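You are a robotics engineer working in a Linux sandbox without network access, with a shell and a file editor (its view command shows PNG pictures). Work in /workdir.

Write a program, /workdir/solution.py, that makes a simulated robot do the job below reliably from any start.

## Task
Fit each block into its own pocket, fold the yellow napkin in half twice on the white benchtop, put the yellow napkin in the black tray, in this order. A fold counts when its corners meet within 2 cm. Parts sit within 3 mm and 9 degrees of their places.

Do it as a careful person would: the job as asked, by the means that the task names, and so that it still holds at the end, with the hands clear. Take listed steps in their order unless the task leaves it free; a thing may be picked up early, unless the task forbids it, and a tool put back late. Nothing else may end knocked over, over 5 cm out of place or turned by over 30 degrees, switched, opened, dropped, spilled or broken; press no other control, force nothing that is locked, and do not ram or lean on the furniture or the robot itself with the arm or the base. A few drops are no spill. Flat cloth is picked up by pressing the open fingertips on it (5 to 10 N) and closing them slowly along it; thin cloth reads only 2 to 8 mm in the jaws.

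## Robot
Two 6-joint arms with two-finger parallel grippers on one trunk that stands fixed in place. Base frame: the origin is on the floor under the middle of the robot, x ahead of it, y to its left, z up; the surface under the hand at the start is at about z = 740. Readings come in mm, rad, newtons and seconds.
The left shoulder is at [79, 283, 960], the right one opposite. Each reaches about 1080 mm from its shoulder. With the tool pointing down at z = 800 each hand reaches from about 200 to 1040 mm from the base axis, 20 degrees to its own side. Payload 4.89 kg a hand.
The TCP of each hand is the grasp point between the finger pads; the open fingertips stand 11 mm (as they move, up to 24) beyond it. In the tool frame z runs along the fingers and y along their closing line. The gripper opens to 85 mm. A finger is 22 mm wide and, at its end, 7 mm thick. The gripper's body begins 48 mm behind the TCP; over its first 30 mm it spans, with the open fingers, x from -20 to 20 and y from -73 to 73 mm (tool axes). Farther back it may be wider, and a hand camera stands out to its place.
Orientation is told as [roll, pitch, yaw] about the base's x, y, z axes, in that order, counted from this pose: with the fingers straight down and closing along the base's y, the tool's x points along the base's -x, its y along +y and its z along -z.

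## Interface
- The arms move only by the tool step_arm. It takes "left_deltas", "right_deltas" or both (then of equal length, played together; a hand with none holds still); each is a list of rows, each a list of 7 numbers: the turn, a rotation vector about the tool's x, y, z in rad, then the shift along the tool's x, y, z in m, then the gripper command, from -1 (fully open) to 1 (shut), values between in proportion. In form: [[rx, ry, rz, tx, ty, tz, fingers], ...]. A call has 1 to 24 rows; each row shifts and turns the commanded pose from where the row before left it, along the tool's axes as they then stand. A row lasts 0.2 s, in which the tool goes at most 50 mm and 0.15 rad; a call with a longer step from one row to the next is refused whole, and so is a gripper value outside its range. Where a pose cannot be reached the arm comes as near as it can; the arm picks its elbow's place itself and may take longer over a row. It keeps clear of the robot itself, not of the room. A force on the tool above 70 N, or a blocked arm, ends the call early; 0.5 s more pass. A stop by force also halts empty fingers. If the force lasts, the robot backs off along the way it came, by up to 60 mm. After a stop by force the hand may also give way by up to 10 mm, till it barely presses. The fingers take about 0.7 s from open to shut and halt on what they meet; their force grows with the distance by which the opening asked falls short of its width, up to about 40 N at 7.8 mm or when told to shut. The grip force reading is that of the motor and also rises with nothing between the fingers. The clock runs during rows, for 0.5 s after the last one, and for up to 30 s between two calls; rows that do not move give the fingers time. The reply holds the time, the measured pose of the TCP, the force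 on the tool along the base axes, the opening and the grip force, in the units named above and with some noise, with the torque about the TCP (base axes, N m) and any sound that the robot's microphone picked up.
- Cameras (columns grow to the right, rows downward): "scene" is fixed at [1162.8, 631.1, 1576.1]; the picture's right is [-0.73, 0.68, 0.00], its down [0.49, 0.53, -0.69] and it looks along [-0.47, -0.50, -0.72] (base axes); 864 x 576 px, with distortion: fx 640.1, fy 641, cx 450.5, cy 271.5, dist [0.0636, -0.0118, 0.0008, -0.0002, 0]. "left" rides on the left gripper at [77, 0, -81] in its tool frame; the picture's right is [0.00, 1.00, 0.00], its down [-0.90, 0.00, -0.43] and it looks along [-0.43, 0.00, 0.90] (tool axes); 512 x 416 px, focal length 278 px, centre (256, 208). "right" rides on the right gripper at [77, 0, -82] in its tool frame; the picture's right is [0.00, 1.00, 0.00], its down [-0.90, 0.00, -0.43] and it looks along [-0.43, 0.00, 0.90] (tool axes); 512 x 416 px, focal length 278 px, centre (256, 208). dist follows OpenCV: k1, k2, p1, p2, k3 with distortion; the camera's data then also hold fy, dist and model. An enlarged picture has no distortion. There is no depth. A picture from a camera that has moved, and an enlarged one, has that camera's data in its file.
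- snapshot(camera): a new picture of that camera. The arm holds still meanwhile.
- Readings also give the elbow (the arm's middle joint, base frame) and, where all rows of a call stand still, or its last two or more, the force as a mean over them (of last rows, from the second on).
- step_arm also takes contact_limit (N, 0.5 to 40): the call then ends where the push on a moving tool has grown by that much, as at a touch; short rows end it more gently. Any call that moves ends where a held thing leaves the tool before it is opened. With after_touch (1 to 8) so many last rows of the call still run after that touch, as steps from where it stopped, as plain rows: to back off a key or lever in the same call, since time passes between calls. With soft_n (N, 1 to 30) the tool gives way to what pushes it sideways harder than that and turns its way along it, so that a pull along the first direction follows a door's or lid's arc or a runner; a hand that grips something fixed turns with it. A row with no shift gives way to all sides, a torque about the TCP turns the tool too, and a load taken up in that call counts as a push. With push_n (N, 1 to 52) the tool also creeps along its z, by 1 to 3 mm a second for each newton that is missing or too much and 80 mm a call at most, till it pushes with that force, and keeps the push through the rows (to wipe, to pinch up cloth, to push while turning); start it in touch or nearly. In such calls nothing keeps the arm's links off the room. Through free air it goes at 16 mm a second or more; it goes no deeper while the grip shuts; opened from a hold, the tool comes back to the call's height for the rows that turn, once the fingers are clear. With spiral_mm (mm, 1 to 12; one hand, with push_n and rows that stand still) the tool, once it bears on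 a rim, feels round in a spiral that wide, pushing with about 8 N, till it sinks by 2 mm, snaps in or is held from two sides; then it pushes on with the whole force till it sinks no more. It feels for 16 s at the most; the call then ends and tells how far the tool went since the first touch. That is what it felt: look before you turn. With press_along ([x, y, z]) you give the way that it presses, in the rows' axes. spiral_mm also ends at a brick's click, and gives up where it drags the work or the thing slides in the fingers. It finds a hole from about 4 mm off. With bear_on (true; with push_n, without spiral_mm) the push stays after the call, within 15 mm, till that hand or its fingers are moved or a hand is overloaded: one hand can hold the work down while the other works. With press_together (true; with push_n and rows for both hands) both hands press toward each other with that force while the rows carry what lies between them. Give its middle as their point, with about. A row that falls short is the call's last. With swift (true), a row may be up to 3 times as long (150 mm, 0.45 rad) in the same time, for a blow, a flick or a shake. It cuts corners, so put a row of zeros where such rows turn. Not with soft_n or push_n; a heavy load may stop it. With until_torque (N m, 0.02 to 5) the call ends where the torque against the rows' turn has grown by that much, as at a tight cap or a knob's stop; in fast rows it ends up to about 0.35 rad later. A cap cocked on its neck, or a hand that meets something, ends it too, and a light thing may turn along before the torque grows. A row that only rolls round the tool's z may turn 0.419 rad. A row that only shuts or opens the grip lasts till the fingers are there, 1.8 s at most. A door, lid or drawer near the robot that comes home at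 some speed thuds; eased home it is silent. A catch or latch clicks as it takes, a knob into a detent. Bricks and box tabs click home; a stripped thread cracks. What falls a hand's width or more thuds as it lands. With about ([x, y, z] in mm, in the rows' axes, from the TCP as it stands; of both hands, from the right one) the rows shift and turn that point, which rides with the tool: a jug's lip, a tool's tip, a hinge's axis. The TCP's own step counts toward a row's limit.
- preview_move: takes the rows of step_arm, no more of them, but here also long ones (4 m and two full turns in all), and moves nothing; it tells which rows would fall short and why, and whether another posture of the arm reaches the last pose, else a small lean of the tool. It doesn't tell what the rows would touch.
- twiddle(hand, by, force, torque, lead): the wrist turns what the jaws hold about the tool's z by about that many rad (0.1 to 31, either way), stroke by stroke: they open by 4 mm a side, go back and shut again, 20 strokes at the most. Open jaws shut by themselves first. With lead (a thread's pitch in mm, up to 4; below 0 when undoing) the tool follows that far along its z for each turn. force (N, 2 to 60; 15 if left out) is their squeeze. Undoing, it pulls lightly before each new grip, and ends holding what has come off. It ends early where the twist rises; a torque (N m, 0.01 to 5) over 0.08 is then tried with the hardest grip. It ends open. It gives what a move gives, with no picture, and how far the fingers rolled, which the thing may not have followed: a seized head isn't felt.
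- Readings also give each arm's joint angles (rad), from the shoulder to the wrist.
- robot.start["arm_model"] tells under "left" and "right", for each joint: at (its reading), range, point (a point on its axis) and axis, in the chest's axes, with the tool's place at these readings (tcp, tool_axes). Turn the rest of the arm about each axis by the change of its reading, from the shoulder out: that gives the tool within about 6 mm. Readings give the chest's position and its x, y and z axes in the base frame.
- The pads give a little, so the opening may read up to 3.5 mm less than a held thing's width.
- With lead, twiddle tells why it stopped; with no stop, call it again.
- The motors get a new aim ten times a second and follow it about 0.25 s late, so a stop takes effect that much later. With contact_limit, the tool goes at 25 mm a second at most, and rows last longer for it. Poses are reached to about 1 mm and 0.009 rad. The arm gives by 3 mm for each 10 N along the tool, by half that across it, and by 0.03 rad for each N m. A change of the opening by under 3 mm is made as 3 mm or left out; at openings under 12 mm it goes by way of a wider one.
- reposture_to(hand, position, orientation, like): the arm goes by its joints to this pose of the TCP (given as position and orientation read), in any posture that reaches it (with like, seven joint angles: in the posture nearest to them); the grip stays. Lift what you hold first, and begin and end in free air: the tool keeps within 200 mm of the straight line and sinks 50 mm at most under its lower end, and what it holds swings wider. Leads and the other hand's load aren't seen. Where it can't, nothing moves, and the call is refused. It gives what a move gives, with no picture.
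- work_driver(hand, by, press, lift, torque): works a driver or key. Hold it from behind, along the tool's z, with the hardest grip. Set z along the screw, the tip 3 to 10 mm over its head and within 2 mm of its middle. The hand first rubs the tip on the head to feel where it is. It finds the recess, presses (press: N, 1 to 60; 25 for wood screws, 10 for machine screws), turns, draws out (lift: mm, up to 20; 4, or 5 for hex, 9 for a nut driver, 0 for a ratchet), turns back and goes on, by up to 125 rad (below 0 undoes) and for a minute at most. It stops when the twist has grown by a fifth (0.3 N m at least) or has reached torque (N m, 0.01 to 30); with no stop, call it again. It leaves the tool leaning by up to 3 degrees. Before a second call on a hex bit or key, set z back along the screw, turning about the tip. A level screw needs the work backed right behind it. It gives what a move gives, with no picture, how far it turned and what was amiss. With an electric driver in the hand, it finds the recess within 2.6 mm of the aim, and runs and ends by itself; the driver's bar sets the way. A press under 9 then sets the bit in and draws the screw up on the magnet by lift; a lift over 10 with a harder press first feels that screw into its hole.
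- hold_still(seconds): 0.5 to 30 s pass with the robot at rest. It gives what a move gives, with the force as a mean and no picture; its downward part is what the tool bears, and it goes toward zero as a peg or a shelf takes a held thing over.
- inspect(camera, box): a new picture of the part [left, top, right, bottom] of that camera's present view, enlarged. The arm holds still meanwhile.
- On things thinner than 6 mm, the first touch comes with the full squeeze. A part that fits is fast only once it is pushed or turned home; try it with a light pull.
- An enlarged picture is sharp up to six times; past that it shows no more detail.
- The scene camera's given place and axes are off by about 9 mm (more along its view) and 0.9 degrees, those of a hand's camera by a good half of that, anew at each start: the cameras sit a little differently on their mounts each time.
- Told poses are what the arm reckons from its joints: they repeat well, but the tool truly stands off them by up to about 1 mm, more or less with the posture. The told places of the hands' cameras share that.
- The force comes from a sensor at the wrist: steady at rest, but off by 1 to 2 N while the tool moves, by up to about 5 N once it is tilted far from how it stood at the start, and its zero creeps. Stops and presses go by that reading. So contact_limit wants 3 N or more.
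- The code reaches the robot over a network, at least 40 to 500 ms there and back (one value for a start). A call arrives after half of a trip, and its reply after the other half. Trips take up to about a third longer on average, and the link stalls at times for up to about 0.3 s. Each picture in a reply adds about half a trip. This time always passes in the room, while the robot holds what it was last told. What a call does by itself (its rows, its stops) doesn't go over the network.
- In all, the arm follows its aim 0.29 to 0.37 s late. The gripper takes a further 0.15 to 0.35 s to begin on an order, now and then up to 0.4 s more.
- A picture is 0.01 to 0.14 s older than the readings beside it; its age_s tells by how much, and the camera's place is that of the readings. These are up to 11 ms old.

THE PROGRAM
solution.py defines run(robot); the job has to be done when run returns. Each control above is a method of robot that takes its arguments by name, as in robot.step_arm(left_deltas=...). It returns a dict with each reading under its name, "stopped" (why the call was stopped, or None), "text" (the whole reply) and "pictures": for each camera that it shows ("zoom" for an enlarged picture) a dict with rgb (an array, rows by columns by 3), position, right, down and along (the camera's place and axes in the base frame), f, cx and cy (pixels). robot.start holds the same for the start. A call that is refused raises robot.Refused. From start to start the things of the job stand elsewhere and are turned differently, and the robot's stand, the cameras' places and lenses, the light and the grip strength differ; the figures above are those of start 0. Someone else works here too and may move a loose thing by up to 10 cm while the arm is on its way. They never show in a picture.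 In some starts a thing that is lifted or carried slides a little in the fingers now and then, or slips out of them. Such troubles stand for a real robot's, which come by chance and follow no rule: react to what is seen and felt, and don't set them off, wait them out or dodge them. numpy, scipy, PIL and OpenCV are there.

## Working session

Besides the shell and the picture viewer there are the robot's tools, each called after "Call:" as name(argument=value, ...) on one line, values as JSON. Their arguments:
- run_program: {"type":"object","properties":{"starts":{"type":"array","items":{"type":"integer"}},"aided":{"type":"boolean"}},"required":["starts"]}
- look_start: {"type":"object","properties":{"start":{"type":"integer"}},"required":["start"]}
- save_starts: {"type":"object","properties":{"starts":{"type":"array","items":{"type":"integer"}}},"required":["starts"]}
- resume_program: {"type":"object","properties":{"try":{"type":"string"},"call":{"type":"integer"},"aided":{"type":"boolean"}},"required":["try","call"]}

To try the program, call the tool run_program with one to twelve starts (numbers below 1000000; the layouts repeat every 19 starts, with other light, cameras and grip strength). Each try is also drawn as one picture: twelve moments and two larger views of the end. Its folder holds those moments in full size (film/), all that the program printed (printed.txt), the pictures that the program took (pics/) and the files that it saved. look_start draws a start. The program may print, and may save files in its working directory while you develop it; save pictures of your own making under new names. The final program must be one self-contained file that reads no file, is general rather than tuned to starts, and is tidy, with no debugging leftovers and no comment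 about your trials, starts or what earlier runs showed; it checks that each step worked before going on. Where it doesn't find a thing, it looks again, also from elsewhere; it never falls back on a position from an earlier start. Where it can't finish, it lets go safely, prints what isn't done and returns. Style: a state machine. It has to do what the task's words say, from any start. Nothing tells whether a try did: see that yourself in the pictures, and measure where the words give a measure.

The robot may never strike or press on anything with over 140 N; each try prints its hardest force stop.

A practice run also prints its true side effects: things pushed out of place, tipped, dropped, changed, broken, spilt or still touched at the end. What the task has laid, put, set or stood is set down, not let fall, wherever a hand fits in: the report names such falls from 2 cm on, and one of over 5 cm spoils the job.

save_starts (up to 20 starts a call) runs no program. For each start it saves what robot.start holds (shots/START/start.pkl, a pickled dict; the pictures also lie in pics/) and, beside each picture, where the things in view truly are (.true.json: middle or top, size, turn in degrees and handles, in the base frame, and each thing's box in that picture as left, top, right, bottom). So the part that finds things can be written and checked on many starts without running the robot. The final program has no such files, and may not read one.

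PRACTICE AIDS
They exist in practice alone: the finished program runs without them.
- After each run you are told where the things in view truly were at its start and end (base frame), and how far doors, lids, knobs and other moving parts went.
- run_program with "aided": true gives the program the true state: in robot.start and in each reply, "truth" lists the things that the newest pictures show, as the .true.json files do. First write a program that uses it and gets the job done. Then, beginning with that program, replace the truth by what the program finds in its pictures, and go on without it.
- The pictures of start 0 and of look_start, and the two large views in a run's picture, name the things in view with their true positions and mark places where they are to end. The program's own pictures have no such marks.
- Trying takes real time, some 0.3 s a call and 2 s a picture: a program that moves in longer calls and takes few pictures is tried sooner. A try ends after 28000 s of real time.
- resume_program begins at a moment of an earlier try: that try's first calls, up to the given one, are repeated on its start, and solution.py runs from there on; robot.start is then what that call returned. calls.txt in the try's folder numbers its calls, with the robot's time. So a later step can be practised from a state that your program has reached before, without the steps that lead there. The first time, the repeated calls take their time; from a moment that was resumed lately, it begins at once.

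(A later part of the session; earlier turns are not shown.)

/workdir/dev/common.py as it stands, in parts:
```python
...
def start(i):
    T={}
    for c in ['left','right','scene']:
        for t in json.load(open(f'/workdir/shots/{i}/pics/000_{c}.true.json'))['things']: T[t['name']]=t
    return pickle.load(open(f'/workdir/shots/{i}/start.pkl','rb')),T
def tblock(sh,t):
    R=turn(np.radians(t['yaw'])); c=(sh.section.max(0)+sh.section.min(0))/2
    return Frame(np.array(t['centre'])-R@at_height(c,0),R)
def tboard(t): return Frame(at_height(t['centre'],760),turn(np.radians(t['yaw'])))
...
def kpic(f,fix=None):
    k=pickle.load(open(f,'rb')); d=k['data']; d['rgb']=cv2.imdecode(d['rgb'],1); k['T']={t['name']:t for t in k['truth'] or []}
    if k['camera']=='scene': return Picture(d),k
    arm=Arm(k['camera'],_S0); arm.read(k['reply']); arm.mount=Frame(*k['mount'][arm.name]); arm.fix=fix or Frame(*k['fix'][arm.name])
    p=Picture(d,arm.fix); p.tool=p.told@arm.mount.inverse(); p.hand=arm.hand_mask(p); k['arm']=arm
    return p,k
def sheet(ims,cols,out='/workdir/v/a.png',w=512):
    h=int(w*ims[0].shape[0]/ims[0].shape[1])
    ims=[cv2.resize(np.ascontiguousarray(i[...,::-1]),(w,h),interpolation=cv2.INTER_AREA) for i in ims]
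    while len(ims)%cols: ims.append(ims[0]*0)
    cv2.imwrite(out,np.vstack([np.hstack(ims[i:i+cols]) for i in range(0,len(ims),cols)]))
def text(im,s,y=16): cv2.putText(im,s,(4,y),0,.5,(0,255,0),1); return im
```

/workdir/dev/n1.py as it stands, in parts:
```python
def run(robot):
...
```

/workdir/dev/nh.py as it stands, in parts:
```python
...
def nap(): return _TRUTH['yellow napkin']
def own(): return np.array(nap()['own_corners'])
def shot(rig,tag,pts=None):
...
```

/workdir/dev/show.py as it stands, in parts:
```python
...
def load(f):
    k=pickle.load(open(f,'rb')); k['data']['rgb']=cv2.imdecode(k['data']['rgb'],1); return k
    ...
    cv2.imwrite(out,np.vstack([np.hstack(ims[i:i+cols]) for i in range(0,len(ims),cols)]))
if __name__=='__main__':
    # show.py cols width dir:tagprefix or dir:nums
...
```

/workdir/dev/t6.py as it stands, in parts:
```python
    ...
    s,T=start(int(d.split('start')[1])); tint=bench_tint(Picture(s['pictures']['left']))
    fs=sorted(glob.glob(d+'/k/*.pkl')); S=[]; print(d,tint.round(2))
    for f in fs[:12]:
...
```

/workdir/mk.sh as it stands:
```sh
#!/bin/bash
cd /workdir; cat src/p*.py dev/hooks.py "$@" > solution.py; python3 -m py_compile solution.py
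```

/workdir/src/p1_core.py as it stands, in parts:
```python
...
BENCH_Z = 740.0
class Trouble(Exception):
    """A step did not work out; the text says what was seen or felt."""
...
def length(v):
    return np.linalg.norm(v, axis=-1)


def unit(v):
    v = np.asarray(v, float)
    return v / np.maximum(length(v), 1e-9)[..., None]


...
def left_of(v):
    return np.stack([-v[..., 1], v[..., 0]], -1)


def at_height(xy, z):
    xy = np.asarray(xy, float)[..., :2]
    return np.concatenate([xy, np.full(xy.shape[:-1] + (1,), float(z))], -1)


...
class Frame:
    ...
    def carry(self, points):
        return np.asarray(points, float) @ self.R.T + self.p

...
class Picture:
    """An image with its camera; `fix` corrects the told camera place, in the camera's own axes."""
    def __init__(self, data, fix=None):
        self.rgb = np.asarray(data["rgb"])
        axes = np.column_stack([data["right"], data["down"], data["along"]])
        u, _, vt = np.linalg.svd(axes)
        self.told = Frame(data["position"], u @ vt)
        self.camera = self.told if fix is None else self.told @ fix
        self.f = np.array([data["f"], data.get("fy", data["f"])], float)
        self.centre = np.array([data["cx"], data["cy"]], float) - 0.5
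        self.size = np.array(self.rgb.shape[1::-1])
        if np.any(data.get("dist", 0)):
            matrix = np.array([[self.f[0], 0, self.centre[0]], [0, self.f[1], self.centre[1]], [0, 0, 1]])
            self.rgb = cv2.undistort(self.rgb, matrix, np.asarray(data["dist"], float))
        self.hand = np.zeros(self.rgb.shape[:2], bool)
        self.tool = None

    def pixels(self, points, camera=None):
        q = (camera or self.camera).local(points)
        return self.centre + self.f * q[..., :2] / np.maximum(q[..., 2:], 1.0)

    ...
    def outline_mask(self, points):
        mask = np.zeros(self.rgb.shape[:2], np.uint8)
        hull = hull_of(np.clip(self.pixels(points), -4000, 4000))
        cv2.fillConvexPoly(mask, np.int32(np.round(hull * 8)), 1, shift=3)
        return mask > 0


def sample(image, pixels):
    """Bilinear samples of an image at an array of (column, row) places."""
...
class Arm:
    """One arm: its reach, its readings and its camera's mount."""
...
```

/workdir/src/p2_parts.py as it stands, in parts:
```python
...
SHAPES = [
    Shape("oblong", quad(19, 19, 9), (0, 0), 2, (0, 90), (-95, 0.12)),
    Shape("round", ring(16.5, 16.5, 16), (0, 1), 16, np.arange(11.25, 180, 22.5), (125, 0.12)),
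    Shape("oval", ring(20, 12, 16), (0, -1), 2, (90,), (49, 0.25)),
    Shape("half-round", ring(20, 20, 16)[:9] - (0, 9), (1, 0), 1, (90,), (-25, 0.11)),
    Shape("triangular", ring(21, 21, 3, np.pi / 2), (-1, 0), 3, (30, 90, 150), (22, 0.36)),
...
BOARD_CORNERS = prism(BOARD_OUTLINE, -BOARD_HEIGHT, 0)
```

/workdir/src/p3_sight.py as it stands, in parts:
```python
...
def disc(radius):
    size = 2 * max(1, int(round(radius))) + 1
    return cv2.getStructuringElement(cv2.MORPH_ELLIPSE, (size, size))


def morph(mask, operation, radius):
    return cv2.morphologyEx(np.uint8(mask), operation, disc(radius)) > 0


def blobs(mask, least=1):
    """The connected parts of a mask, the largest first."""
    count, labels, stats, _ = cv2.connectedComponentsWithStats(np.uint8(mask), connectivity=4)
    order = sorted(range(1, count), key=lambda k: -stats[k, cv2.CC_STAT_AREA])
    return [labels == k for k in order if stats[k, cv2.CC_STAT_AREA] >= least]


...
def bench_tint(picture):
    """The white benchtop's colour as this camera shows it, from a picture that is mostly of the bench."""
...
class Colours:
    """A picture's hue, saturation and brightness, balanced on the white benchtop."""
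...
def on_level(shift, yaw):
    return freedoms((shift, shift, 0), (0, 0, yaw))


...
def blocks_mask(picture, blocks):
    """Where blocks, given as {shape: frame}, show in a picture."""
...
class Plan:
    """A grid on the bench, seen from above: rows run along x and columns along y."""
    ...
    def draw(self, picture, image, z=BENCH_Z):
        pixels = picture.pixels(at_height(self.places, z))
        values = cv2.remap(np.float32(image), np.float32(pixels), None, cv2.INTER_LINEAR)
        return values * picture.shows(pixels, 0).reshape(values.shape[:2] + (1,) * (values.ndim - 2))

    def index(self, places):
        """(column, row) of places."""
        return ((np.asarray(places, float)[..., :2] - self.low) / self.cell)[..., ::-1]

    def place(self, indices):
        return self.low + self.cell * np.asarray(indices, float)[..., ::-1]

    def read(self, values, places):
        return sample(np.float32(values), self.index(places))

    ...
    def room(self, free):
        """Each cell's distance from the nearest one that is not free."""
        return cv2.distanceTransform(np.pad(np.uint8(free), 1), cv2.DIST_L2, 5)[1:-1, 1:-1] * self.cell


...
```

```bash
cd /workdir; cut -c1-260 runs/005_start10/log.txt; for s in 5 8 13 12 1 18; do echo == $s; grep -E "NAP|\] H" runs/005_start$s/log.txt | cut -c1-200; done
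cat > dev/sh.py <<'E'
import sys,pickle,glob,numpy as np,cv2
# sh.py cols width run[,run..] sel[,sel..]   sel = number or tag prefix ; run = 005_10
cols,w=int(sys.argv[1]),int(sys.argv[2]); ims=[]
for r in sys.argv[3].split(','):
    a,b=r.split('_'); d=f'runs/{int(a):03d}_start{b}'
    for f in sorted(glob.glob(d+'/k/*.pkl')):
        k=pickle.load(open(f,'rb')); n=int(f.split('/')[-1][:-4])
        if any((s.isdigit() and int(s)==n) or (not s.isdigit() and k['tag'].startswith(s)) or s=='all' for s in sys.argv[4].split(',')):
            im=cv2.imdecode(k['data']['rgb'],1)[...,::-1].copy()
            im=np.uint8(np.clip(im*(225/max(40,np.percentile(im,99))),0,255))
            dd=k['data']; R=np.column_stack([dd['right'],dd['down'],dd['along']])
            for t in k['truth'] or []:
                if 'own_corners' in t and len(sys.argv)<6:
                    for i,c in enumerate(t['own_corners']):
                        q=(np.array(c)-dd['position'])@R
                        if q[2]>10:
                            p=(int(dd['cx']+dd['f']*q[0]/q[2]),int(dd['cy']+dd['f']*q[1]/q[2]))
                            cv2.circle(im,p,4,(0,0,255),1); cv2.putText(im,str(i),(p[0]+4,p[1]-4),0,.5,(0,0,255),1)
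            im=cv2.resize(im,(w,int(w*416/512)),interpolation=cv2.INTER_AREA)
            cv2.putText(im,f"{b} {n} {k['tag']}",(4,14),0,.45,(0,255,0),1); ims.append(im)
while len(ims)%cols: ims.append(ims[0]*0)
cv2.imwrite('v/a.png',np.vstack([np.hstack(ims[i:i+cols]) for i in range(0,len(ims),cols)]))
E
python3 dev/sh.py 3 480 5_10 all
```

```text
[0 0s/0] begin 13:16:33
[1 2s/2]   step_arm 4  l p[449.9, 430.3, 1050.1] a[0.0, -0.0, -0.002] f[0.1, -0.2, -0.6] w85.1
[2 4s/5]   step_arm 8  r p[522.2, -32.6, 1130.0] a[0.695, -0.002, -0.003] f[-0.6, -0.1, 0.2] w85.1
[3 4s/7]   pic right start
[3 4s/7] NAP start [[601.0, 125.0, 741.0], [536.0, 51.0, 741.0], [648.0, -113.0, 741.0], [683.0, 112.0, 741.0]] 0.29 813.0
[4 8s/15]   step_arm 12  r p[605.4, 38.6, 784.6] a[0.0, 0.004, 0.005] f[-0.6, -0.2, 1.4] w38.0
[5 10s/26]   step_arm 7 {'contact_limit': 5} r p[606.9, 38.4, 766.3] a[0.0, -0.0, -0.006] f[0.3, 0.4, 3.0] w38.3 stopped in row 7 (right hand): the force on the tool changed by as much as was asked; the commanded pose now lies on the row's line, as far along a
[6 13s/40]   step_arm 7 {'push_n': 7} r p[607.5, 38.1, 767.6] a[0.002, -0.003, -0.005] f[-0.2, -0.8, 7.2] w11.5
[7 18s/64]   step_arm 21  r p[810.5, 3.7, 1195.4] a[0.515, -0.398, 0.007] f[-0.8, -0.1, 0.3] w10.8
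[8 18s/66]   pic scene hang1
[8 18s/66] NAP hang1 [[807.0, 73.0, 984.0], [807.0, -11.0, 965.0], [840.0, 36.0, 976.0], [857.0, 52.0, 1048.0]] 0.12 1194.0
[8 18s/66] H 230.4 1
[9 20s/75]   step_arm 8  r p[810.5, 4.9, 966.0] a[0.513, -0.0, -0.006] f[-0.2, -0.5, -0.3] w10.8
[10 23s/88]   step_arm 10  r p[590.0, 4.9, 790.3] a[0.679, -0.0, 0.0] f[0.2, -0.2, 0.1] w10.8
[11 24s/94]   step_arm 2  r p[590.1, 4.9, 772.3] a[0.679, -0.0, 0.002] f[-0.3, -0.2, 1.6] w10.8
[12 25s/101]   step_arm 2  r p[590.1, 4.9, 772.3] a[0.679, -0.0, 0.002] f[-0.4, -0.3, 0.7] w50.0
[13 28s/107]   step_arm 11  r p[560.9, -59.1, 1130.2] a[0.623, 0.002, 0.002] f[-0.9, -0.5, 0.7] w50.0
[14 28s/111]   pic right laid1
[14 28s/111] NAP laid1 [[780.0, 18.0, 743.0], [742.0, -35.0, 741.0], [792.0, -34.0, 741.0], [729.0, 33.0, 743.0]] 0.23 790.0
[15 32s/116]   step_arm 13  r p[722.6, -26.7, 785.2] a[-0.417, -0.002, 0.0] f[-0.2, -0.2, 0.6] w38.0
[16 34s/125]   step_arm 7 {'contact_limit': 5} r p[722.8, -26.2, 766.0] a[-0.417, -0.002, 0.002] f[-0.5, -0.7, 1.8] w38.0 stopped in row 7 (right hand): the force on the tool changed by as much as was asked; the commanded pose now lies on the row's line, as fa
[17 42s/173]   step_arm 7 {'push_n': 7} r p[723.1, -26.1, 768.1] a[-0.409, 0.001, 0.002] f[-0.4, 0.6, 7.0] w7.6
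[18 44s/183]   step_arm 3  r p[722.6, -26.8, 794.6] a[-0.409, 0.001, 0.003] f[-0.8, 0.4, -0.2] w3.2
[19 44s/184]   pic right pinched
[20 48s/209]   step_arm 18  r p[760.3, 5.9, 1229.1] a[0.545, -0.295, -0.005] f[-1.1, 0.0, 0.1] w3.2
[21 48s/210]   pic scene hang2
[21 48s/210] NAP hang2 [[809.0, 52.0, 1193.0], [754.0, 36.0, 987.0], [818.0, 41.0, 1215.0], [728.0, 59.0, 1046.0]] 0.12 1237.0
[22 52s/222]   step_arm 12  l p[509.8, 304.7, 1000.2] a[-0.902, -1.198, 0.005] f[0.6, 1.2, -1.1] w85.1
[23 52s/223]   pic left side
[24 55s/237]   step_arm 13  l p[450.7, 430.8, 1050.4] a[-0.002, -0.003, 0.0] f[-0.4, -0.4, 0.0] w85.1
[24 55s/237] H 242.2
[25 58s/249]   step_arm 10  r p[910.3, 6.1, 978.4] a[0.457, -0.405, 0.003] f[-1.1, 0.6, 0.9] w3.2
[26 62s/270]   step_arm 17  r p[459.6, 3.2, 790.6] a[0.815, -0.0, 0.002] f[-0.2, -0.5, 0.5] w3.2
[27 63s/276]   step_arm 2  r p[460.5, 3.3, 775.4] a[0.815, -0.002, 0.002] f[-0.1, -1.2, 7.3] w3.2
[28 66s/288]   step_arm 2  r p[460.2, 3.6, 776.4] a[0.813, 0.002, 0.003] f[-0.6, -0.2, 1.0] w50.0
[29 69s/294]   step_arm 11  r p[559.8, -58.4, 1126.5] a[0.63, -0.002, -0.004] f[-0.7, -0.4, 0.6] w50.4
[30 69s/295]   pic right laid2
[30 69s/295] NAP laid2 [[466.0, 68.0, 748.0], [629.0, 7.0, 741.0], [504.0, 51.0, 741.0], [559.0, 41.0, 741.0]] 0.25 789.0
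[31 74s/300]   step_arm 15  l p[485.6, 66.4, 782.7] a[-0.279, -0.0, -0.057] f[1.0, 25.0, -4.5] w38.0 r p[608.1, 9.4, 785.9] a[-0.311, 0.029, 0.052] f[-1.6, -25.8, 6.0] w38.0
[32 75s/304]   step_arm 7 {'contact_limit': 5} l p[485.8, 66.7, 777.9] a[-0.279, -0.0, -0.06] f[0.1, 1.0, 0.0] w38.0 r p[608.8, 9.5, 780.9] a[-0.312, 0.026, 0.061] f[-0.2, -0.4, 0.1] w38.3 stopped in row 3 (left hand): the force on the tool changed by as much 
[33 77s/312]   step_arm 7 {'push_n': 7} l p[486.2, 67.2, 768.9] a[-0.281, 0.002, -0.052] f[0.1, 0.4, -0.2] w0.0 r p[608.8, 8.8, 772.7] a[-0.318, 0.024, 0.054] f[-0.5, -0.2, 0.8] w0.0
[34 79s/315]   step_arm 4  l p[486.2, 67.2, 869.3] a[-0.281, -0.0, -0.054] f[0.1, 0.5, -0.3] w0.0 r p[608.5, 9.0, 873.0] a[-0.318, 0.023, 0.054] f[-0.8, -0.8, 0.2] w0.0
[35 82s/319]   step_arm 14  l p[629.9, 91.3, 1099.7] a[-0.005, 0.003, 0.005] f[0.0, 0.2, -0.3] w0.0 r p[629.7, -82.6, 1100.8] a[0.002, 0.004, 0.0] f[-0.4, -0.1, 0.2] w0.0
[36 82s/321]   pic scene hang3
[36 82s/321] NAP hang3 [[466.0, 68.0, 748.0], [629.0, 7.0, 741.0], [504.0, 51.0, 741.0], [559.0, 41.0, 741.0]] 0.25 788.0
[37 85s/323]   step_arm 9  l p[800.6, 93.5, 1029.7] a[0.005, -0.002, 0.002] f[-1.0, 0.7, 0.2] w0.0 r p[800.6, -83.1, 1030.2] a[0.002, -0.002, -0.005] f[-0.2, -0.5, 0.1] w0.0
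[38 89s/331]   step_arm 17  l p[469.3, 92.0, 790.4] a[-0.003, -0.002, -0.005] f[-0.2, 0.1, -0.1] w0.0 r p[470.0, -80.1, 789.9] a[-0.005, -0.004, 0.003] f[-0.3, 0.3, 0.1] w0.0
[39 90s/338]   step_arm 2  l p[469.4, 91.9, 772.1] a[-0.003, -0.0, -0.007] f[0.0, 0.4, -0.2] w0.0 r p[469.9, -79.9, 772.0] a[-0.005, -0.002, 0.003] f[0.1, 0.0, 1.0] w0.0
[40 92s/348]   step_arm 2  l p[469.4, 91.9, 772.0] a[-0.003, -0.0, -0.007] f[0.1, 0.4, 0.0] w50.0 r p[469.8, -80.0, 771.9] a[-0.005, -0.002, 0.003] f[0.0, -0.0, 1.0] w49.7
[41 96s/361]   step_arm 13  l p[449.2, 429.8, 1050.9] a[0.002, 0.002, 0.0] f[0.0, -0.3, -0.4] w50.0
[42 98s/368]   step_arm 11  r p[523.0, -63.2, 1129.5] a[0.662, -0.002, 0.007] f[-0.8, -0.3, 0.7] w49.7
[43 98s/368]   pic right laid3
[43 98s/368] NAP laid3 [[467.0, 69.0, 746.0], [631.0, 0.0, 741.0], [483.0, 67.0, 741.0], [562.0, 42.0, 741.0]] 0.26 776.0
== 5
[3 5s/9] NAP start [[509.0, -72.0, 741.0], [464.0, -155.0, 741.0], [586.0, -299.0, 741.0], [590.0, -95.0, 742.0]] 0.28 813.0
[8 20s/74] NAP hang1 [[582.0, -123.0, 1013.0], [588.0, -206.0, 952.0], [688.0, -131.0, 996.0], [646.0, -133.0, 1093.0]] 0.14 1199.0
[8 20s/74] H 245.8 1
[14 33s/131] NAP laid1 [[480.0, -104.0, 745.0], [554.0, -209.0, 746.0], [587.0, -132.0, 741.0], [447.0, -123.0, 750.0]] 0.24 795.0
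[21 54s/217] NAP hang2 [[553.0, -141.0, 953.0], [568.0, -154.0, 1201.0], [592.0, -180.0, 1025.0], [508.0, -158.0, 867.0]] 0.16 1229.0
== 8
[3 5s/6] NAP start [[520.0, -143.0, 740.0], [470.0, -244.0, 741.0], [606.0, -360.0, 741.0], [575.0, -145.0, 741.0]] 0.28 809.0
[8 23s/101] NAP hang1 [[600.0, -150.0, 1026.0], [652.0, -187.0, 994.0], [715.0, -232.0, 1002.0], [662.0, -161.0, 1070.0]] 0.13 1190.0
[8 23s/101] H 203.1 1
[14 35s/161] NAP laid1 [[532.0, -151.0, 741.0], [605.0, -171.0, 742.0], [631.0, -247.0, 741.0], [525.0, -118.0, 741.0]] 0.19 795.0
[21 51s/197] NAP hang2 [[532.0, -150.0, 741.0], [606.0, -162.0, 741.0], [636.0, -226.0, 741.0], [513.0, -110.0, 741.0]] 0.19 794.0
== 13
[3 4s/5] NAP start [[571.0, 53.0, 741.0], [516.0, -38.0, 741.0], [626.0, -182.0, 741.0], [634.0, 47.0, 741.0]] 0.29 804.0
[8 18s/65] NAP hang1 [[715.0, -21.0, 1003.0], [746.0, -107.0, 902.0], [823.0, -53.0, 928.0], [795.0, 9.0, 1100.0]] 0.14 1193.0
[8 18s/65] H 293.8 1
[14 29s/110] NAP laid1 [[565.0, -6.0, 741.0], [668.0, -131.0, 741.0], [727.0, -133.0, 741.0], [527.0, -7.0, 741.0]] 0.31 788.0
[21 44s/168] NAP hang2 [[646.0, -101.0, 865.0], [707.0, -31.0, 981.0], [759.0, 4.0, 1193.0], [653.0, -7.0, 991.0]] 0.11 1232.0
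[24 51s/194] H 364.7
[30 63s/243] NAP laid2 [[718.0, -144.0, 741.0], [577.0, 18.0, 764.0], [450.0, 18.0, 741.0], [543.0, -46.0, 740.0]] 0.38 780.0
== 12
[3 4s/4] NAP start [[712.0, -94.0, 741.0], [650.0, -169.0, 741.0], [702.0, -326.0, 743.0], [767.0, -130.0, 741.0]] 0.28 801.0
[8 18s/60] NAP hang1 [[886.0, -164.0, 1029.0], [826.0, -265.0, 873.0], [963.0, -222.0, 912.0], [878.0, -154.0, 1106.0]] 0.14 1196.0
[8 18s/60] H 324.2 1
[14 29s/110] NAP laid1 [[654.0, -198.0, 742.0], [828.0, -203.0, 741.0], [815.0, -130.0, 752.0], [601.0, -174.0, 741.0]] 0.31 797.0
== 1
[3 4s/6] NAP start [[690.0, 20.0, 741.0], [682.0, -73.0, 741.0], [812.0, -150.0, 744.0], [762.0, 49.0, 743.0]] 0.26 810.0
[8 23s/87] NAP hang1 [[751.0, -91.0, 1031.0], [771.0, -149.0, 926.0], [875.0, -129.0, 965.0], [814.0, -37.0, 1101.0]] 0.14 1199.0
[8 23s/87] H 270.5 1
[14 34s/139] NAP laid1 [[613.0, -138.0, 741.0], [753.0, -165.0, 747.0], [763.0, -103.0, 746.0], [588.0, -57.0, 740.0]] 0.29 795.0
[21 55s/213] NAP hang2 [[756.0, -99.0, 922.0], [773.0, -90.0, 1205.0], [827.0, -98.0, 947.0], [701.0, -126.0, 820.0]] 0.16 1220.0
[24 62s/236] H 409.9
[30 74s/283] NAP laid2 [[720.0, -60.0, 741.0], [463.0, -98.0, 741.0], [648.0, -2.0, 788.0], [805.0, -155.0, 741.0]] 0.48 788.0
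== 18
[3 5s/5] NAP start [[708.0, -99.0, 741.0], [670.0, -184.0, 741.0], [769.0, -288.0, 741.0], [782.0, -109.0, 741.0]] 0.26 813.0
[8 18s/63] NAP hang1 [[870.0, -110.0, 1044.0], [783.0, -137.0, 880.0], [921.0, -138.0, 896.0], [858.0, -126.0, 1090.0]] 0.12 1194.0
[8 18s/63] H 316.1 1
[14 31s/123] NAP laid1 [[633.0, -80.0, 741.0], [735.0, -144.0, 741.0], [818.0, -176.0, 743.0], [638.0, -154.0, 760.0]] 0.3 782.0
[21 47s/187] NAP hang2 [[734.0, -173.0, 888.0], [804.0, -129.0, 958.0], [914.0, -127.0, 1181.0], [786.0, -103.0, 1028.0]] 0.13 1230.0
[24 54s/216] H 340.8
[30 68s/273] NAP laid2 [[772.0, -229.0, 744.0], [688.0, -102.0, 741.0], [607.0, -122.0, 742.0], [614.0, -70.0, 745.0]] 0.32 776.0
```

View /workdir/v/a.png

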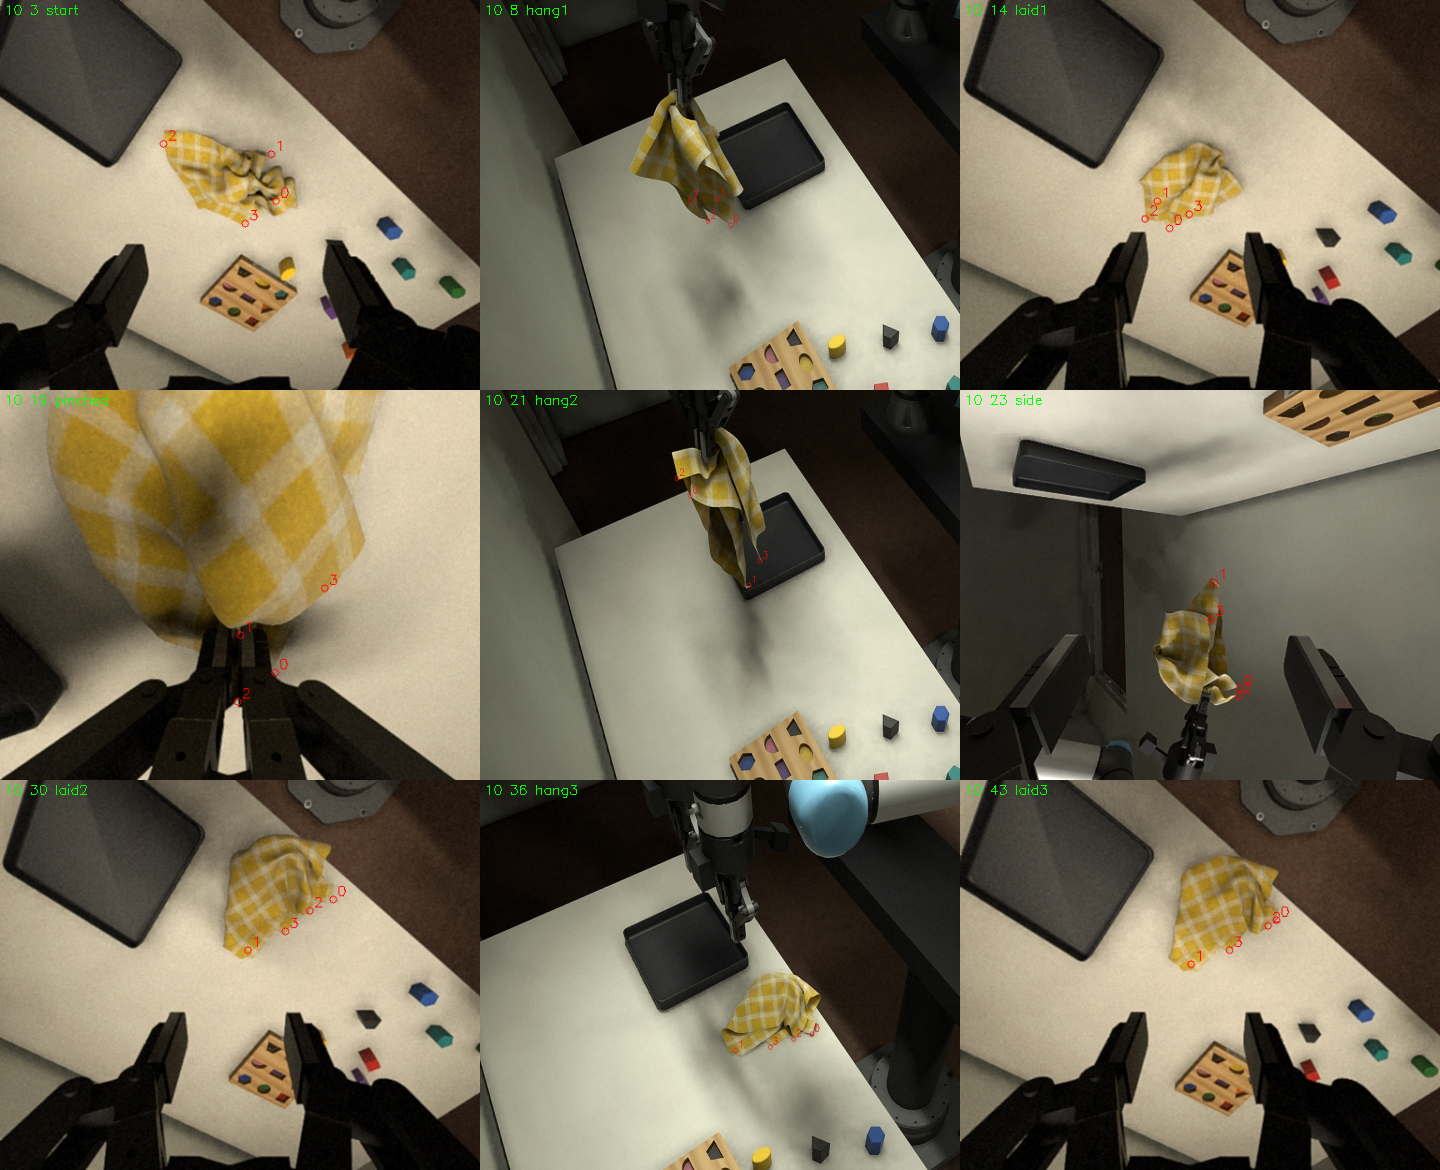

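```bash
cd /workdir; python3 dev/sh.py 4 400 5_13,5_1,5_18 start,laid,side
```

```text
(no output)
```

View /workdir/v/a.png

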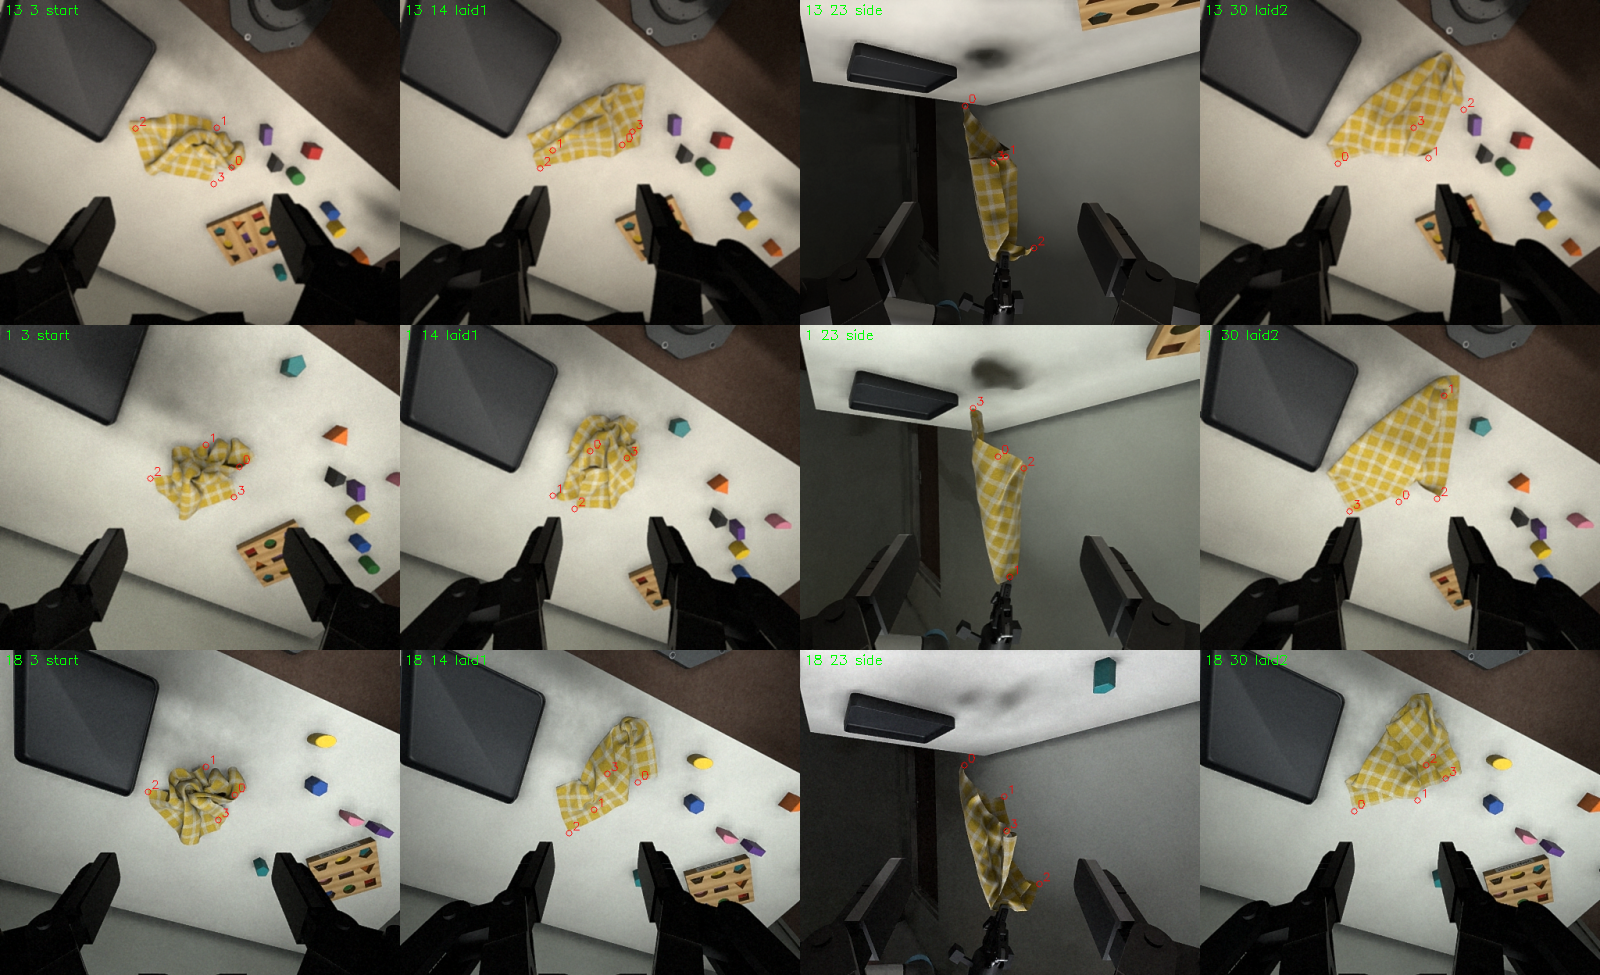

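```bash
cd /workdir
cat > dev/u1.py <<'E'
exec(open('dev/common.py').read())
ims=[]
for d,n in [('005_start1',30),('005_start13',30),('005_start18',14)]:
    p,k=kpic(f'runs/{d}/k/{n:03d}.pkl'); s,T=start(int(d.split('start')[1])); tint=bench_tint(Picture(s['pictures']['right']))
    C=Colours(p,tint); c=np.array(k['T']['yellow napkin']['centre'][:2])
    P=Plan(c-200,c+200,1.0)
    ims.append(np.uint8(np.clip(P.draw(p,p.rgb/tint)*1.2,0,255)))
    rgb=p.rgb/tint+1.0; yl=((rgb[...,0]+rgb[...,1])/2-rgb[...,2])/rgb.mean(2)
    ims.append(cv2.applyColorMap(np.uint8(np.clip(P.draw(p,yl)*250+30,0,255)),cv2.COLORMAP_JET)[...,::-1])
sheet(ims[::2]+ims[1::2],3,w=400)
E
python3 dev/u1.py; python3 - <<'E'
exec(open('/workdir/dev/common.py').read())
for i in range(19):
    s,T=start(i); tr=np.array(T['kit tray']['top']); B=tboard(T['block board']); e=B.carry(BOARD_CORNERS)
    bl=[t['centre'][:2] for k,t in T.items() if k.endswith(' block') and t['centre'][1]<tr[1]+120+330]
    print(i,'near',tr[0]-190,'gap',round(e[:,1].min()-tr[1]-120),'board x from near',round(e[:,0].min()-tr[0]+190),'blocks in lane',[(x-tr[0]+190,y-tr[1]-120) for x,y in bl])
E
```

```text
0 near 580.0 gap 319 board x from near 188 blocks in lane []
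1 near 430.0 gap 395 board x from near 319 blocks in lane [(np.float64(52.0), np.float64(257.0))]
2 near 480.0 gap 320 board x from near 263 blocks in lane []
3 near 480.0 gap 434 board x from near 157 blocks in lane [(np.float64(290.0), np.float64(319.0)), (np.float64(88.0), np.float64(303.0))]
4 near 430.0 gap 279 board x from near 367 blocks in lane []
5 near 230.0 gap 400 board x from near 397 blocks in lane [(np.float64(98.0), np.float64(308.0))]
6 near 530.0 gap 340 board x from near 231 blocks in lane [(np.float64(151.0), np.float64(310.0))]
7 near 480.0 gap 309 board x from near 229 blocks in lane []
8 near 280.0 gap 410 board x from near 239 blocks in lane []
9 near 430.0 gap 331 board x from near 307 blocks in lane []
10 near 430.0 gap 319 board x from near 306 blocks in lane []
11 near 580.0 gap 370 board x from near 331 blocks in lane [(np.float64(148.0), np.float64(318.0))]
12 near 480.0 gap 499 board x from near 297 blocks in lane [(np.float64(31.0), np.float64(329.0))]
13 near 380.0 gap 333 board x from near 221 blocks in lane [(np.float64(81.0), np.float64(279.0))]
14 near 580.0 gap 446 board x from near 191 blocks in lane [(np.float64(140.0), np.float64(312.0))]
15 near 580.0 gap 324 board x from near 257 blocks in lane [(np.float64(72.0), np.float64(316.0))]
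16 near 580.0 gap 376 board x from near 303 blocks in lane []
17 near 480.0 gap 347 board x from near 300 blocks in lane [(np.float64(257.0), np.float64(309.0))]
18 near 480.0 gap 478 board x from near 214 blocks in lane [(np.float64(58.0), np.float64(329.0))]
```

View /workdir/v/a.png

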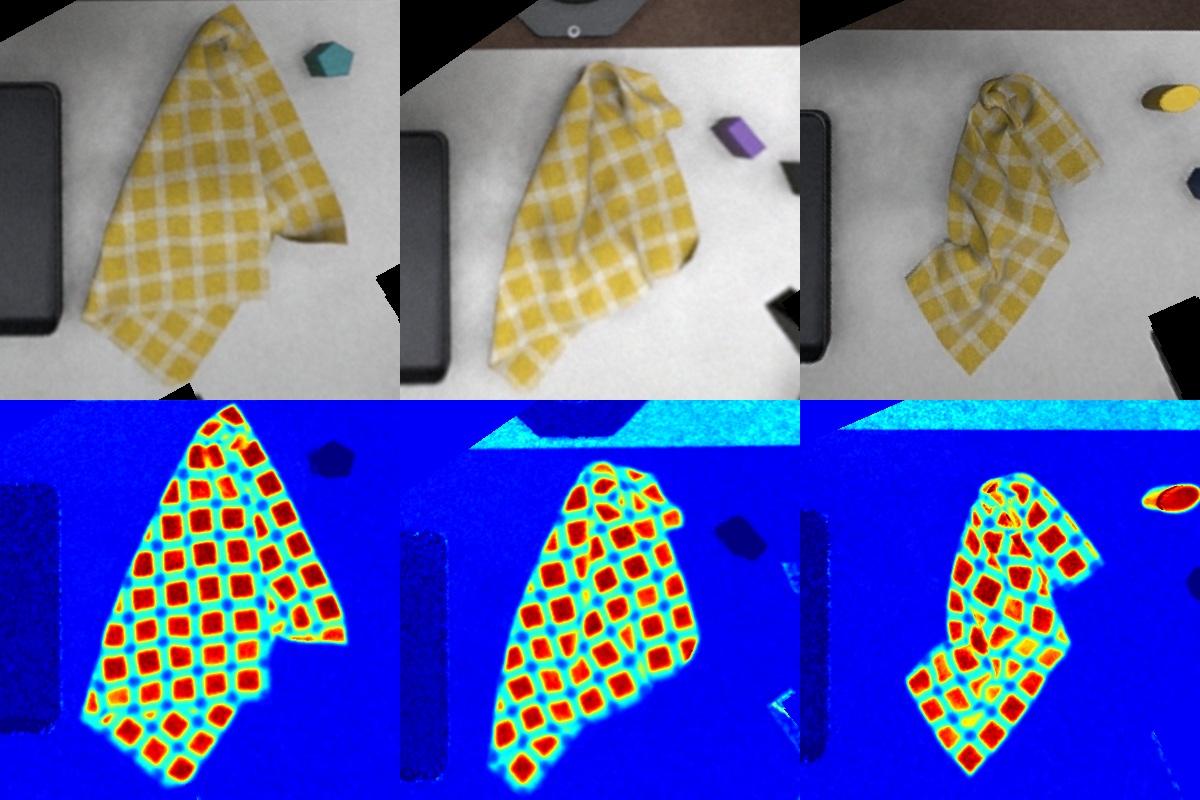

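```bash
cd /workdir; cat > dev/u2.py <<'E'
exec(open('dev/common.py').read())
d,n='005_start1',30
p,k=kpic(f'runs/{d}/k/{n:03d}.pkl'); s,T=start(1); tint=bench_tint(Picture(s['pictures']['right']))
c=np.array(k['T']['yellow napkin']['centre'][:2]); P=Plan(c-200,c+200,1.0)
rgb=p.rgb/tint+1.0; yl=((rgb[...,0]+rgb[...,1])/2-rgb[...,2])/rgb.mean(2); Y=P.draw(p,yl)
print(k['T']['yellow napkin']['own_corners'])
def prof(a,b):
    a,b=np.array(a,float),np.array(b,float); t=unit(b-a); n=left_of(t)
    u=np.arange(0,70); v=np.arange(-10,76,2)
    g=a+u[:,None,None]*t+v[None,:,None]*n
    print((sample(Y,g).mean(0)*100).round().astype(int))
prof((170,385),(100,332)); prof((100,332),(170,385))
prof((190,385),(235,315))
prof((235,315),(190,385))
C=Colours(p,tint)
for name,q in dict(yellow=(180,215),stripe=(192,215),cross=(192,232),bench=(300,330),tray=(30,200)).items():
    pl=P.place(q); print(name,[round(float(sample(np.float32(a),p.pixels(at_height(pl,740))[None])[0]),2) for a in (C.hue,C.saturation,C.bright,yl)])
p,k=kpic('runs/005_start10/k/019.pkl'); cv2.imwrite('v/a.png',p.rgb[...,::-1])
E
python3 dev/u2.py; python3 - <<'E'
exec(open('/workdir/dev/common.py').read())
s,T=start(0); m=s['arm_model']['left']
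for a,b,c in zip(m['point'],m['axis'],m['at']): print(a,b,c)
print(m['tcp']); L=Arm('left',s); print(L.base,L.span,L.offset,L.wrist,L.hand_length)
E
```

```text
[[720.0, -60.0, 741.0], [463.0, -98.0, 741.0], [648.0, -2.0, 788.0], [805.0, -155.0, 741.0]]
[ 0  1  2  6 11 17 21 25 33 46 57 62 64 65 66 66 65 64 60 52 39 29 23 23
 28 38 50 56 57 56 56 56 56 56 54 49 41 34 30 29 31 35 41]
[55 45 32 24 20 16 10  4  1  0  0  0  0  0  0  0  0  0 -1  0  0  0  0  0
  0  0  0  0  0  0  0  0  0  0  0  0  0  0  0  0  0  0  0]
[63 60 50 34 17  6  1  0  0  0  0  0  0  0  0  0  0  0  0  0  0  0  0  0
  0  0  0  0  0  0  0  0  0  0  0  0 -1  0  0 -1 -1 -1  0]
[ 0  0  0  0  2  8 21 40 55 62 64 64 65 65 64 60 51 39 30 24 22 24 29 37
 44 48 49 51 54 57 60 61 60 56 49 41 37 35 34 36 39 41 43]
yellow [46.37, 0.31, 123.05, 0.45]
stripe [46.21, 0.14, 141.93, 0.19]
cross [45.95, 0.23, 133.71, 0.33]
bench [-143.85, 0.01, 160.8, -0.01]
tray [-136.71, 0.07, 50.17, -0.09]
[60.0, 420.0, 0.0] [0.0, 0.0, -1.0] -0.13963
[79.2, 283.3, 0.0] [-0.1392, 0.9903, 0.0] 0.01484
[79.2, 283.3, 0.0] [0.0, 0.0, 0.0] 0.0
[67.3, 413.9, 425.0] [-0.1392, 0.9903, 0.0] 1.7654
[446.9, 467.3, 343.4] [0.1392, -0.9903, 0.0] 1.78076
[464.6, 341.6, 343.4] [0.9903, 0.1392, 0.0004] 1.57097
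[563.7, 355.5, 243.5] [-0.0004, -0.0002, 1.0] -0.13963
[563.8, 355.6, 101.4]
[ 60.1 420.  959.9] 816.9744745108045 133.89954472633073 100.03365000000002 242.04247999999998
```

```bash
cd /workdir; cat > src/p5_napkin_sight.py <<'E'
# ---------------------------------------------------------------- seeing the napkin

NAPKIN_SIDE = 280.0
NAPKIN_HUE = 46.0
PLAID_PITCH = 35.0
PLAID_STRIPE = 11.0
OUTLINE_STEP = 2.5

Hem = namedtuple("Hem", "points span cornered")


def yellowness(colours):
    """Saturation in the napkin's hue; shading leaves it alone."""
    off = np.abs((colours.hue - NAPKIN_HUE + 180) % 360 - 180)
    return np.float32(colours.saturation * np.clip((17 + 0.9 / (colours.saturation + 0.01) - off) / 5, 0, 1))


def signed_area(polygon):
    return float((left_of(polygon) * np.roll(polygon, -1, 0)).sum() / 2)


def resampled(loop, step):
    loop = np.vstack([loop, loop[:1]])
    run = np.r_[0, np.cumsum(length(np.diff(loop, axis=0)))]
    return np.column_stack([np.interp(np.arange(0, run[-1], step), run, c) for c in loop.T])


def stretches(flags):
    """The index ranges in which a closed chain of flags is set."""
    shift = int(np.argmin(flags))
    labels, count = ndimage.label(np.roll(flags, -shift))
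    return [np.flatnonzero(labels == k + 1) + shift for k in range(count)]


class Cloth:
    """The napkin as a picture shows it from above: its outline (anticlockwise), area and free hems."""

    def __init__(self, picture, colours, plan, excluded):
        self.plan = plan
        self.yellow = plan.draw(picture, yellowness(colours) * ~excluded, BENCH_Z + 2)
        near = cv2.dilate(self.yellow, disc(4 / plan.cell))
        mask = morph(self.yellow > np.maximum(0.055, 0.4 * near), cv2.MORPH_CLOSE, 7 / plan.cell)
        parts = [part for part in blobs(morph(mask, cv2.MORPH_OPEN, 2 / plan.cell), 2500 / plan.cell ** 2)
                 if np.percentile(self.yellow[part], 85) > 0.3]
        if not parts:
            raise Trouble("the napkin is not in view")
        self.mask = ndimage.binary_fill_holes(parts[0])
        contour = max(cv2.findContours(np.uint8(self.mask), cv2.RETR_EXTERNAL, cv2.CHAIN_APPROX_NONE)[0], key=len)
        loop = ndimage.gaussian_filter1d(plan.place(contour[:, 0]), 1.5, axis=0, mode="wrap")
        self.outline = resampled(loop if signed_area(loop) > 0 else loop[::-1], OUTLINE_STEP)
        self.area = signed_area(self.outline)
        self.middle = plan.places[self.mask].mean(0)
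        unseen = plan.draw(picture, np.ones(excluded.shape), BENCH_Z + 2) < 0.5
        self.hidden_share = float((plan.read(plan.room(~unseen), self.outline) < 5).mean())
        self.hems = self.find_hems()

    def hem_scores(self):
        """How well the plaid inside each point of the outline matches that of a hem, for the hems that
        end in a yellow band and for those that end in a pale one."""
        reach = int(0.5 * PLAID_PITCH / OUTLINE_STEP)
        chain = np.stack([np.roll(self.outline, -k, 0) for k in range(-reach, reach + 1)], 1)
        tangent = unit(chain[:, -1] - chain[:, 0])
        depths = np.arange(4.0, 46.0, 1.5)
        along = np.linspace(-0.5, 0.5, 12, endpoint=False) * PLAID_PITCH
        grid = (chain.mean(1)[:, None, None] + depths[:, None, None] * left_of(tangent)[:, None, None]
                + along[:, None] * tangent[:, None, None])
        profile = self.plan.read(self.yellow, grid).mean(2)
        inside = self.plan.read(self.mask, grid).mean((1, 2)) > 0.93
        swing = profile.std(1) / np.maximum(profile.mean(1), 0.05)
        profile = unit(profile - profile.mean(1, keepdims=True))
        scores = []
        for stripe_at in (PLAID_PITCH - PLAID_STRIPE / 2, PLAID_STRIPE / 2):
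            each = []
            for shift in (-2.5, 0, 2.5):
                off = np.abs((depths - stripe_at - shift + PLAID_PITCH / 2) % PLAID_PITCH - PLAID_PITCH / 2)
                template = np.clip((off - PLAID_STRIPE / 2) / 5, -0.5, 0.5)
                each.append(profile @ unit(template - template.mean()))
            scores.append(np.max(each, 0) * inside * np.clip(swing / 0.22, 0, 1))
        return scores

    def find_hems(self):
        hems = []
        count = len(self.outline)
        for score in self.hem_scores():
            good = ndimage.median_filter(score, 5, mode="wrap") > 0.75
            for run in stretches(good):
                if len(run) * OUTLINE_STEP >= 25:
                    (first, starts), (last, ends) = self.hem_end(run[::-1]), self.hem_end(run)
                    points = self.outline[np.arange(first, last + 1) % count]
                    hems.append(Hem(points, OUTLINE_STEP * (len(points) - 1), (starts, ends)))
        return sorted(hems, key=lambda hem: -hem.span)

    def hem_end(self, run):
        """Follows a hem on for as long as it keeps straight; tells where it ends, and whether in a corner."""
        count, way = len(self.outline), int(np.sign(run[-1] - run[0]))
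        last = self.outline[run[-min(len(run), 16):] % count]
        tangent = unit(last[-1] - last[0])
        inward = way * left_of(tangent)
        end = run[-1]
        while abs(end - run[-1]) < 14 and abs((self.outline[(end + way) % count] - last.mean(0)) @ inward) < 3.5:
            end += way
        onward = unit(self.outline[(end + 14 * way) % count] - self.outline[(end + 2 * way) % count])
        return end, bool(onward @ inward > 0.93)


E
cat > dev/u3.py <<'E'
exec(open('dev/common.py').read())
def drawc(p,cl,tint,T=None,size=400):
    im=cl.plan.draw(p,p.rgb/tint,742); im=np.uint8(np.clip(im*225/np.percentile(im,98),0,255))
    ix=lambda q:np.int32(np.round(cl.plan.index(q)))
    cv2.polylines(im,[ix(cl.outline)],True,(0,0,0),1)
    for i,h in enumerate(cl.hems):
        cv2.polylines(im,[ix(h.points)],False,(0,200,0) if i else (255,0,255),2)
        for e,c in zip((0,-1),h.cornered):
            if c: cv2.circle(im,tuple(ix(h.points[e])),5,(0,0,255),1)
    if T:
        for i,c in enumerate(T['own_corners']):
            q=tuple(ix(p.on_level(p.pixels(np.array(c)),742))); cv2.circle(im,q,2,(255,0,0),-1); cv2.putText(im,str(i),(q[0]+3,q[1]-3),0,.45,(255,0,0),1)
    return text(im,' '.join('%d'%h.span for h in cl.hems)+' A%.2f'%(cl.area/280**2),12)
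if __name__=='__main__':
  ims=[]
  for r in sys.argv[2].split(','):
    a,b=r.split('_'); d=f'runs/{int(a):03d}_start{b}'
    for f in sorted(glob.glob(d+'/k/*.pkl')):
        k=pickle.load(open(f,'rb')); n=int(f[-7:-4])
        if k['camera']=='scene' or not any(k['tag'].startswith(s) or s==str(n) for s in sys.argv[3].split(',')): continue
        p,k=kpic(f); tint=k.get('tint'); T=k['T'].get('yellow napkin')
        if tint is None: tint=bench_tint(Picture(start(int(b)%19)[0]['pictures'][k['camera']]))
        c=np.array(T['centre'][:2]) if T else p.on_level(p.size/2,740)[:2]
        ex=blocks_mask(p,{s:tblock(s,k['T'][s.name+' block']) for s in SHAPES if s.name+' block' in k['T']})
        if 'block board' in k['T']: ex|=p.outline_mask(tboard(k['T']['block board']).carry(BOARD_CORNERS*1.03))
        t=time.time(); cl=Cloth(p,Colours(p,tint),Plan(c-230,c+230,1.25),ex)
        ims.append(text(drawc(p,cl,tint,T),f'{b} {n} {k["tag"]}',360))
  sheet(ims,int(sys.argv[1]),w=int(sys.argv[4]) if len(sys.argv)>4 else 320)
E
python3 dev/u3.py 5 5_1,5_13,5_18,5_10,5_12 start,laid1,laid2,laid3
```

```text
(no output)
```

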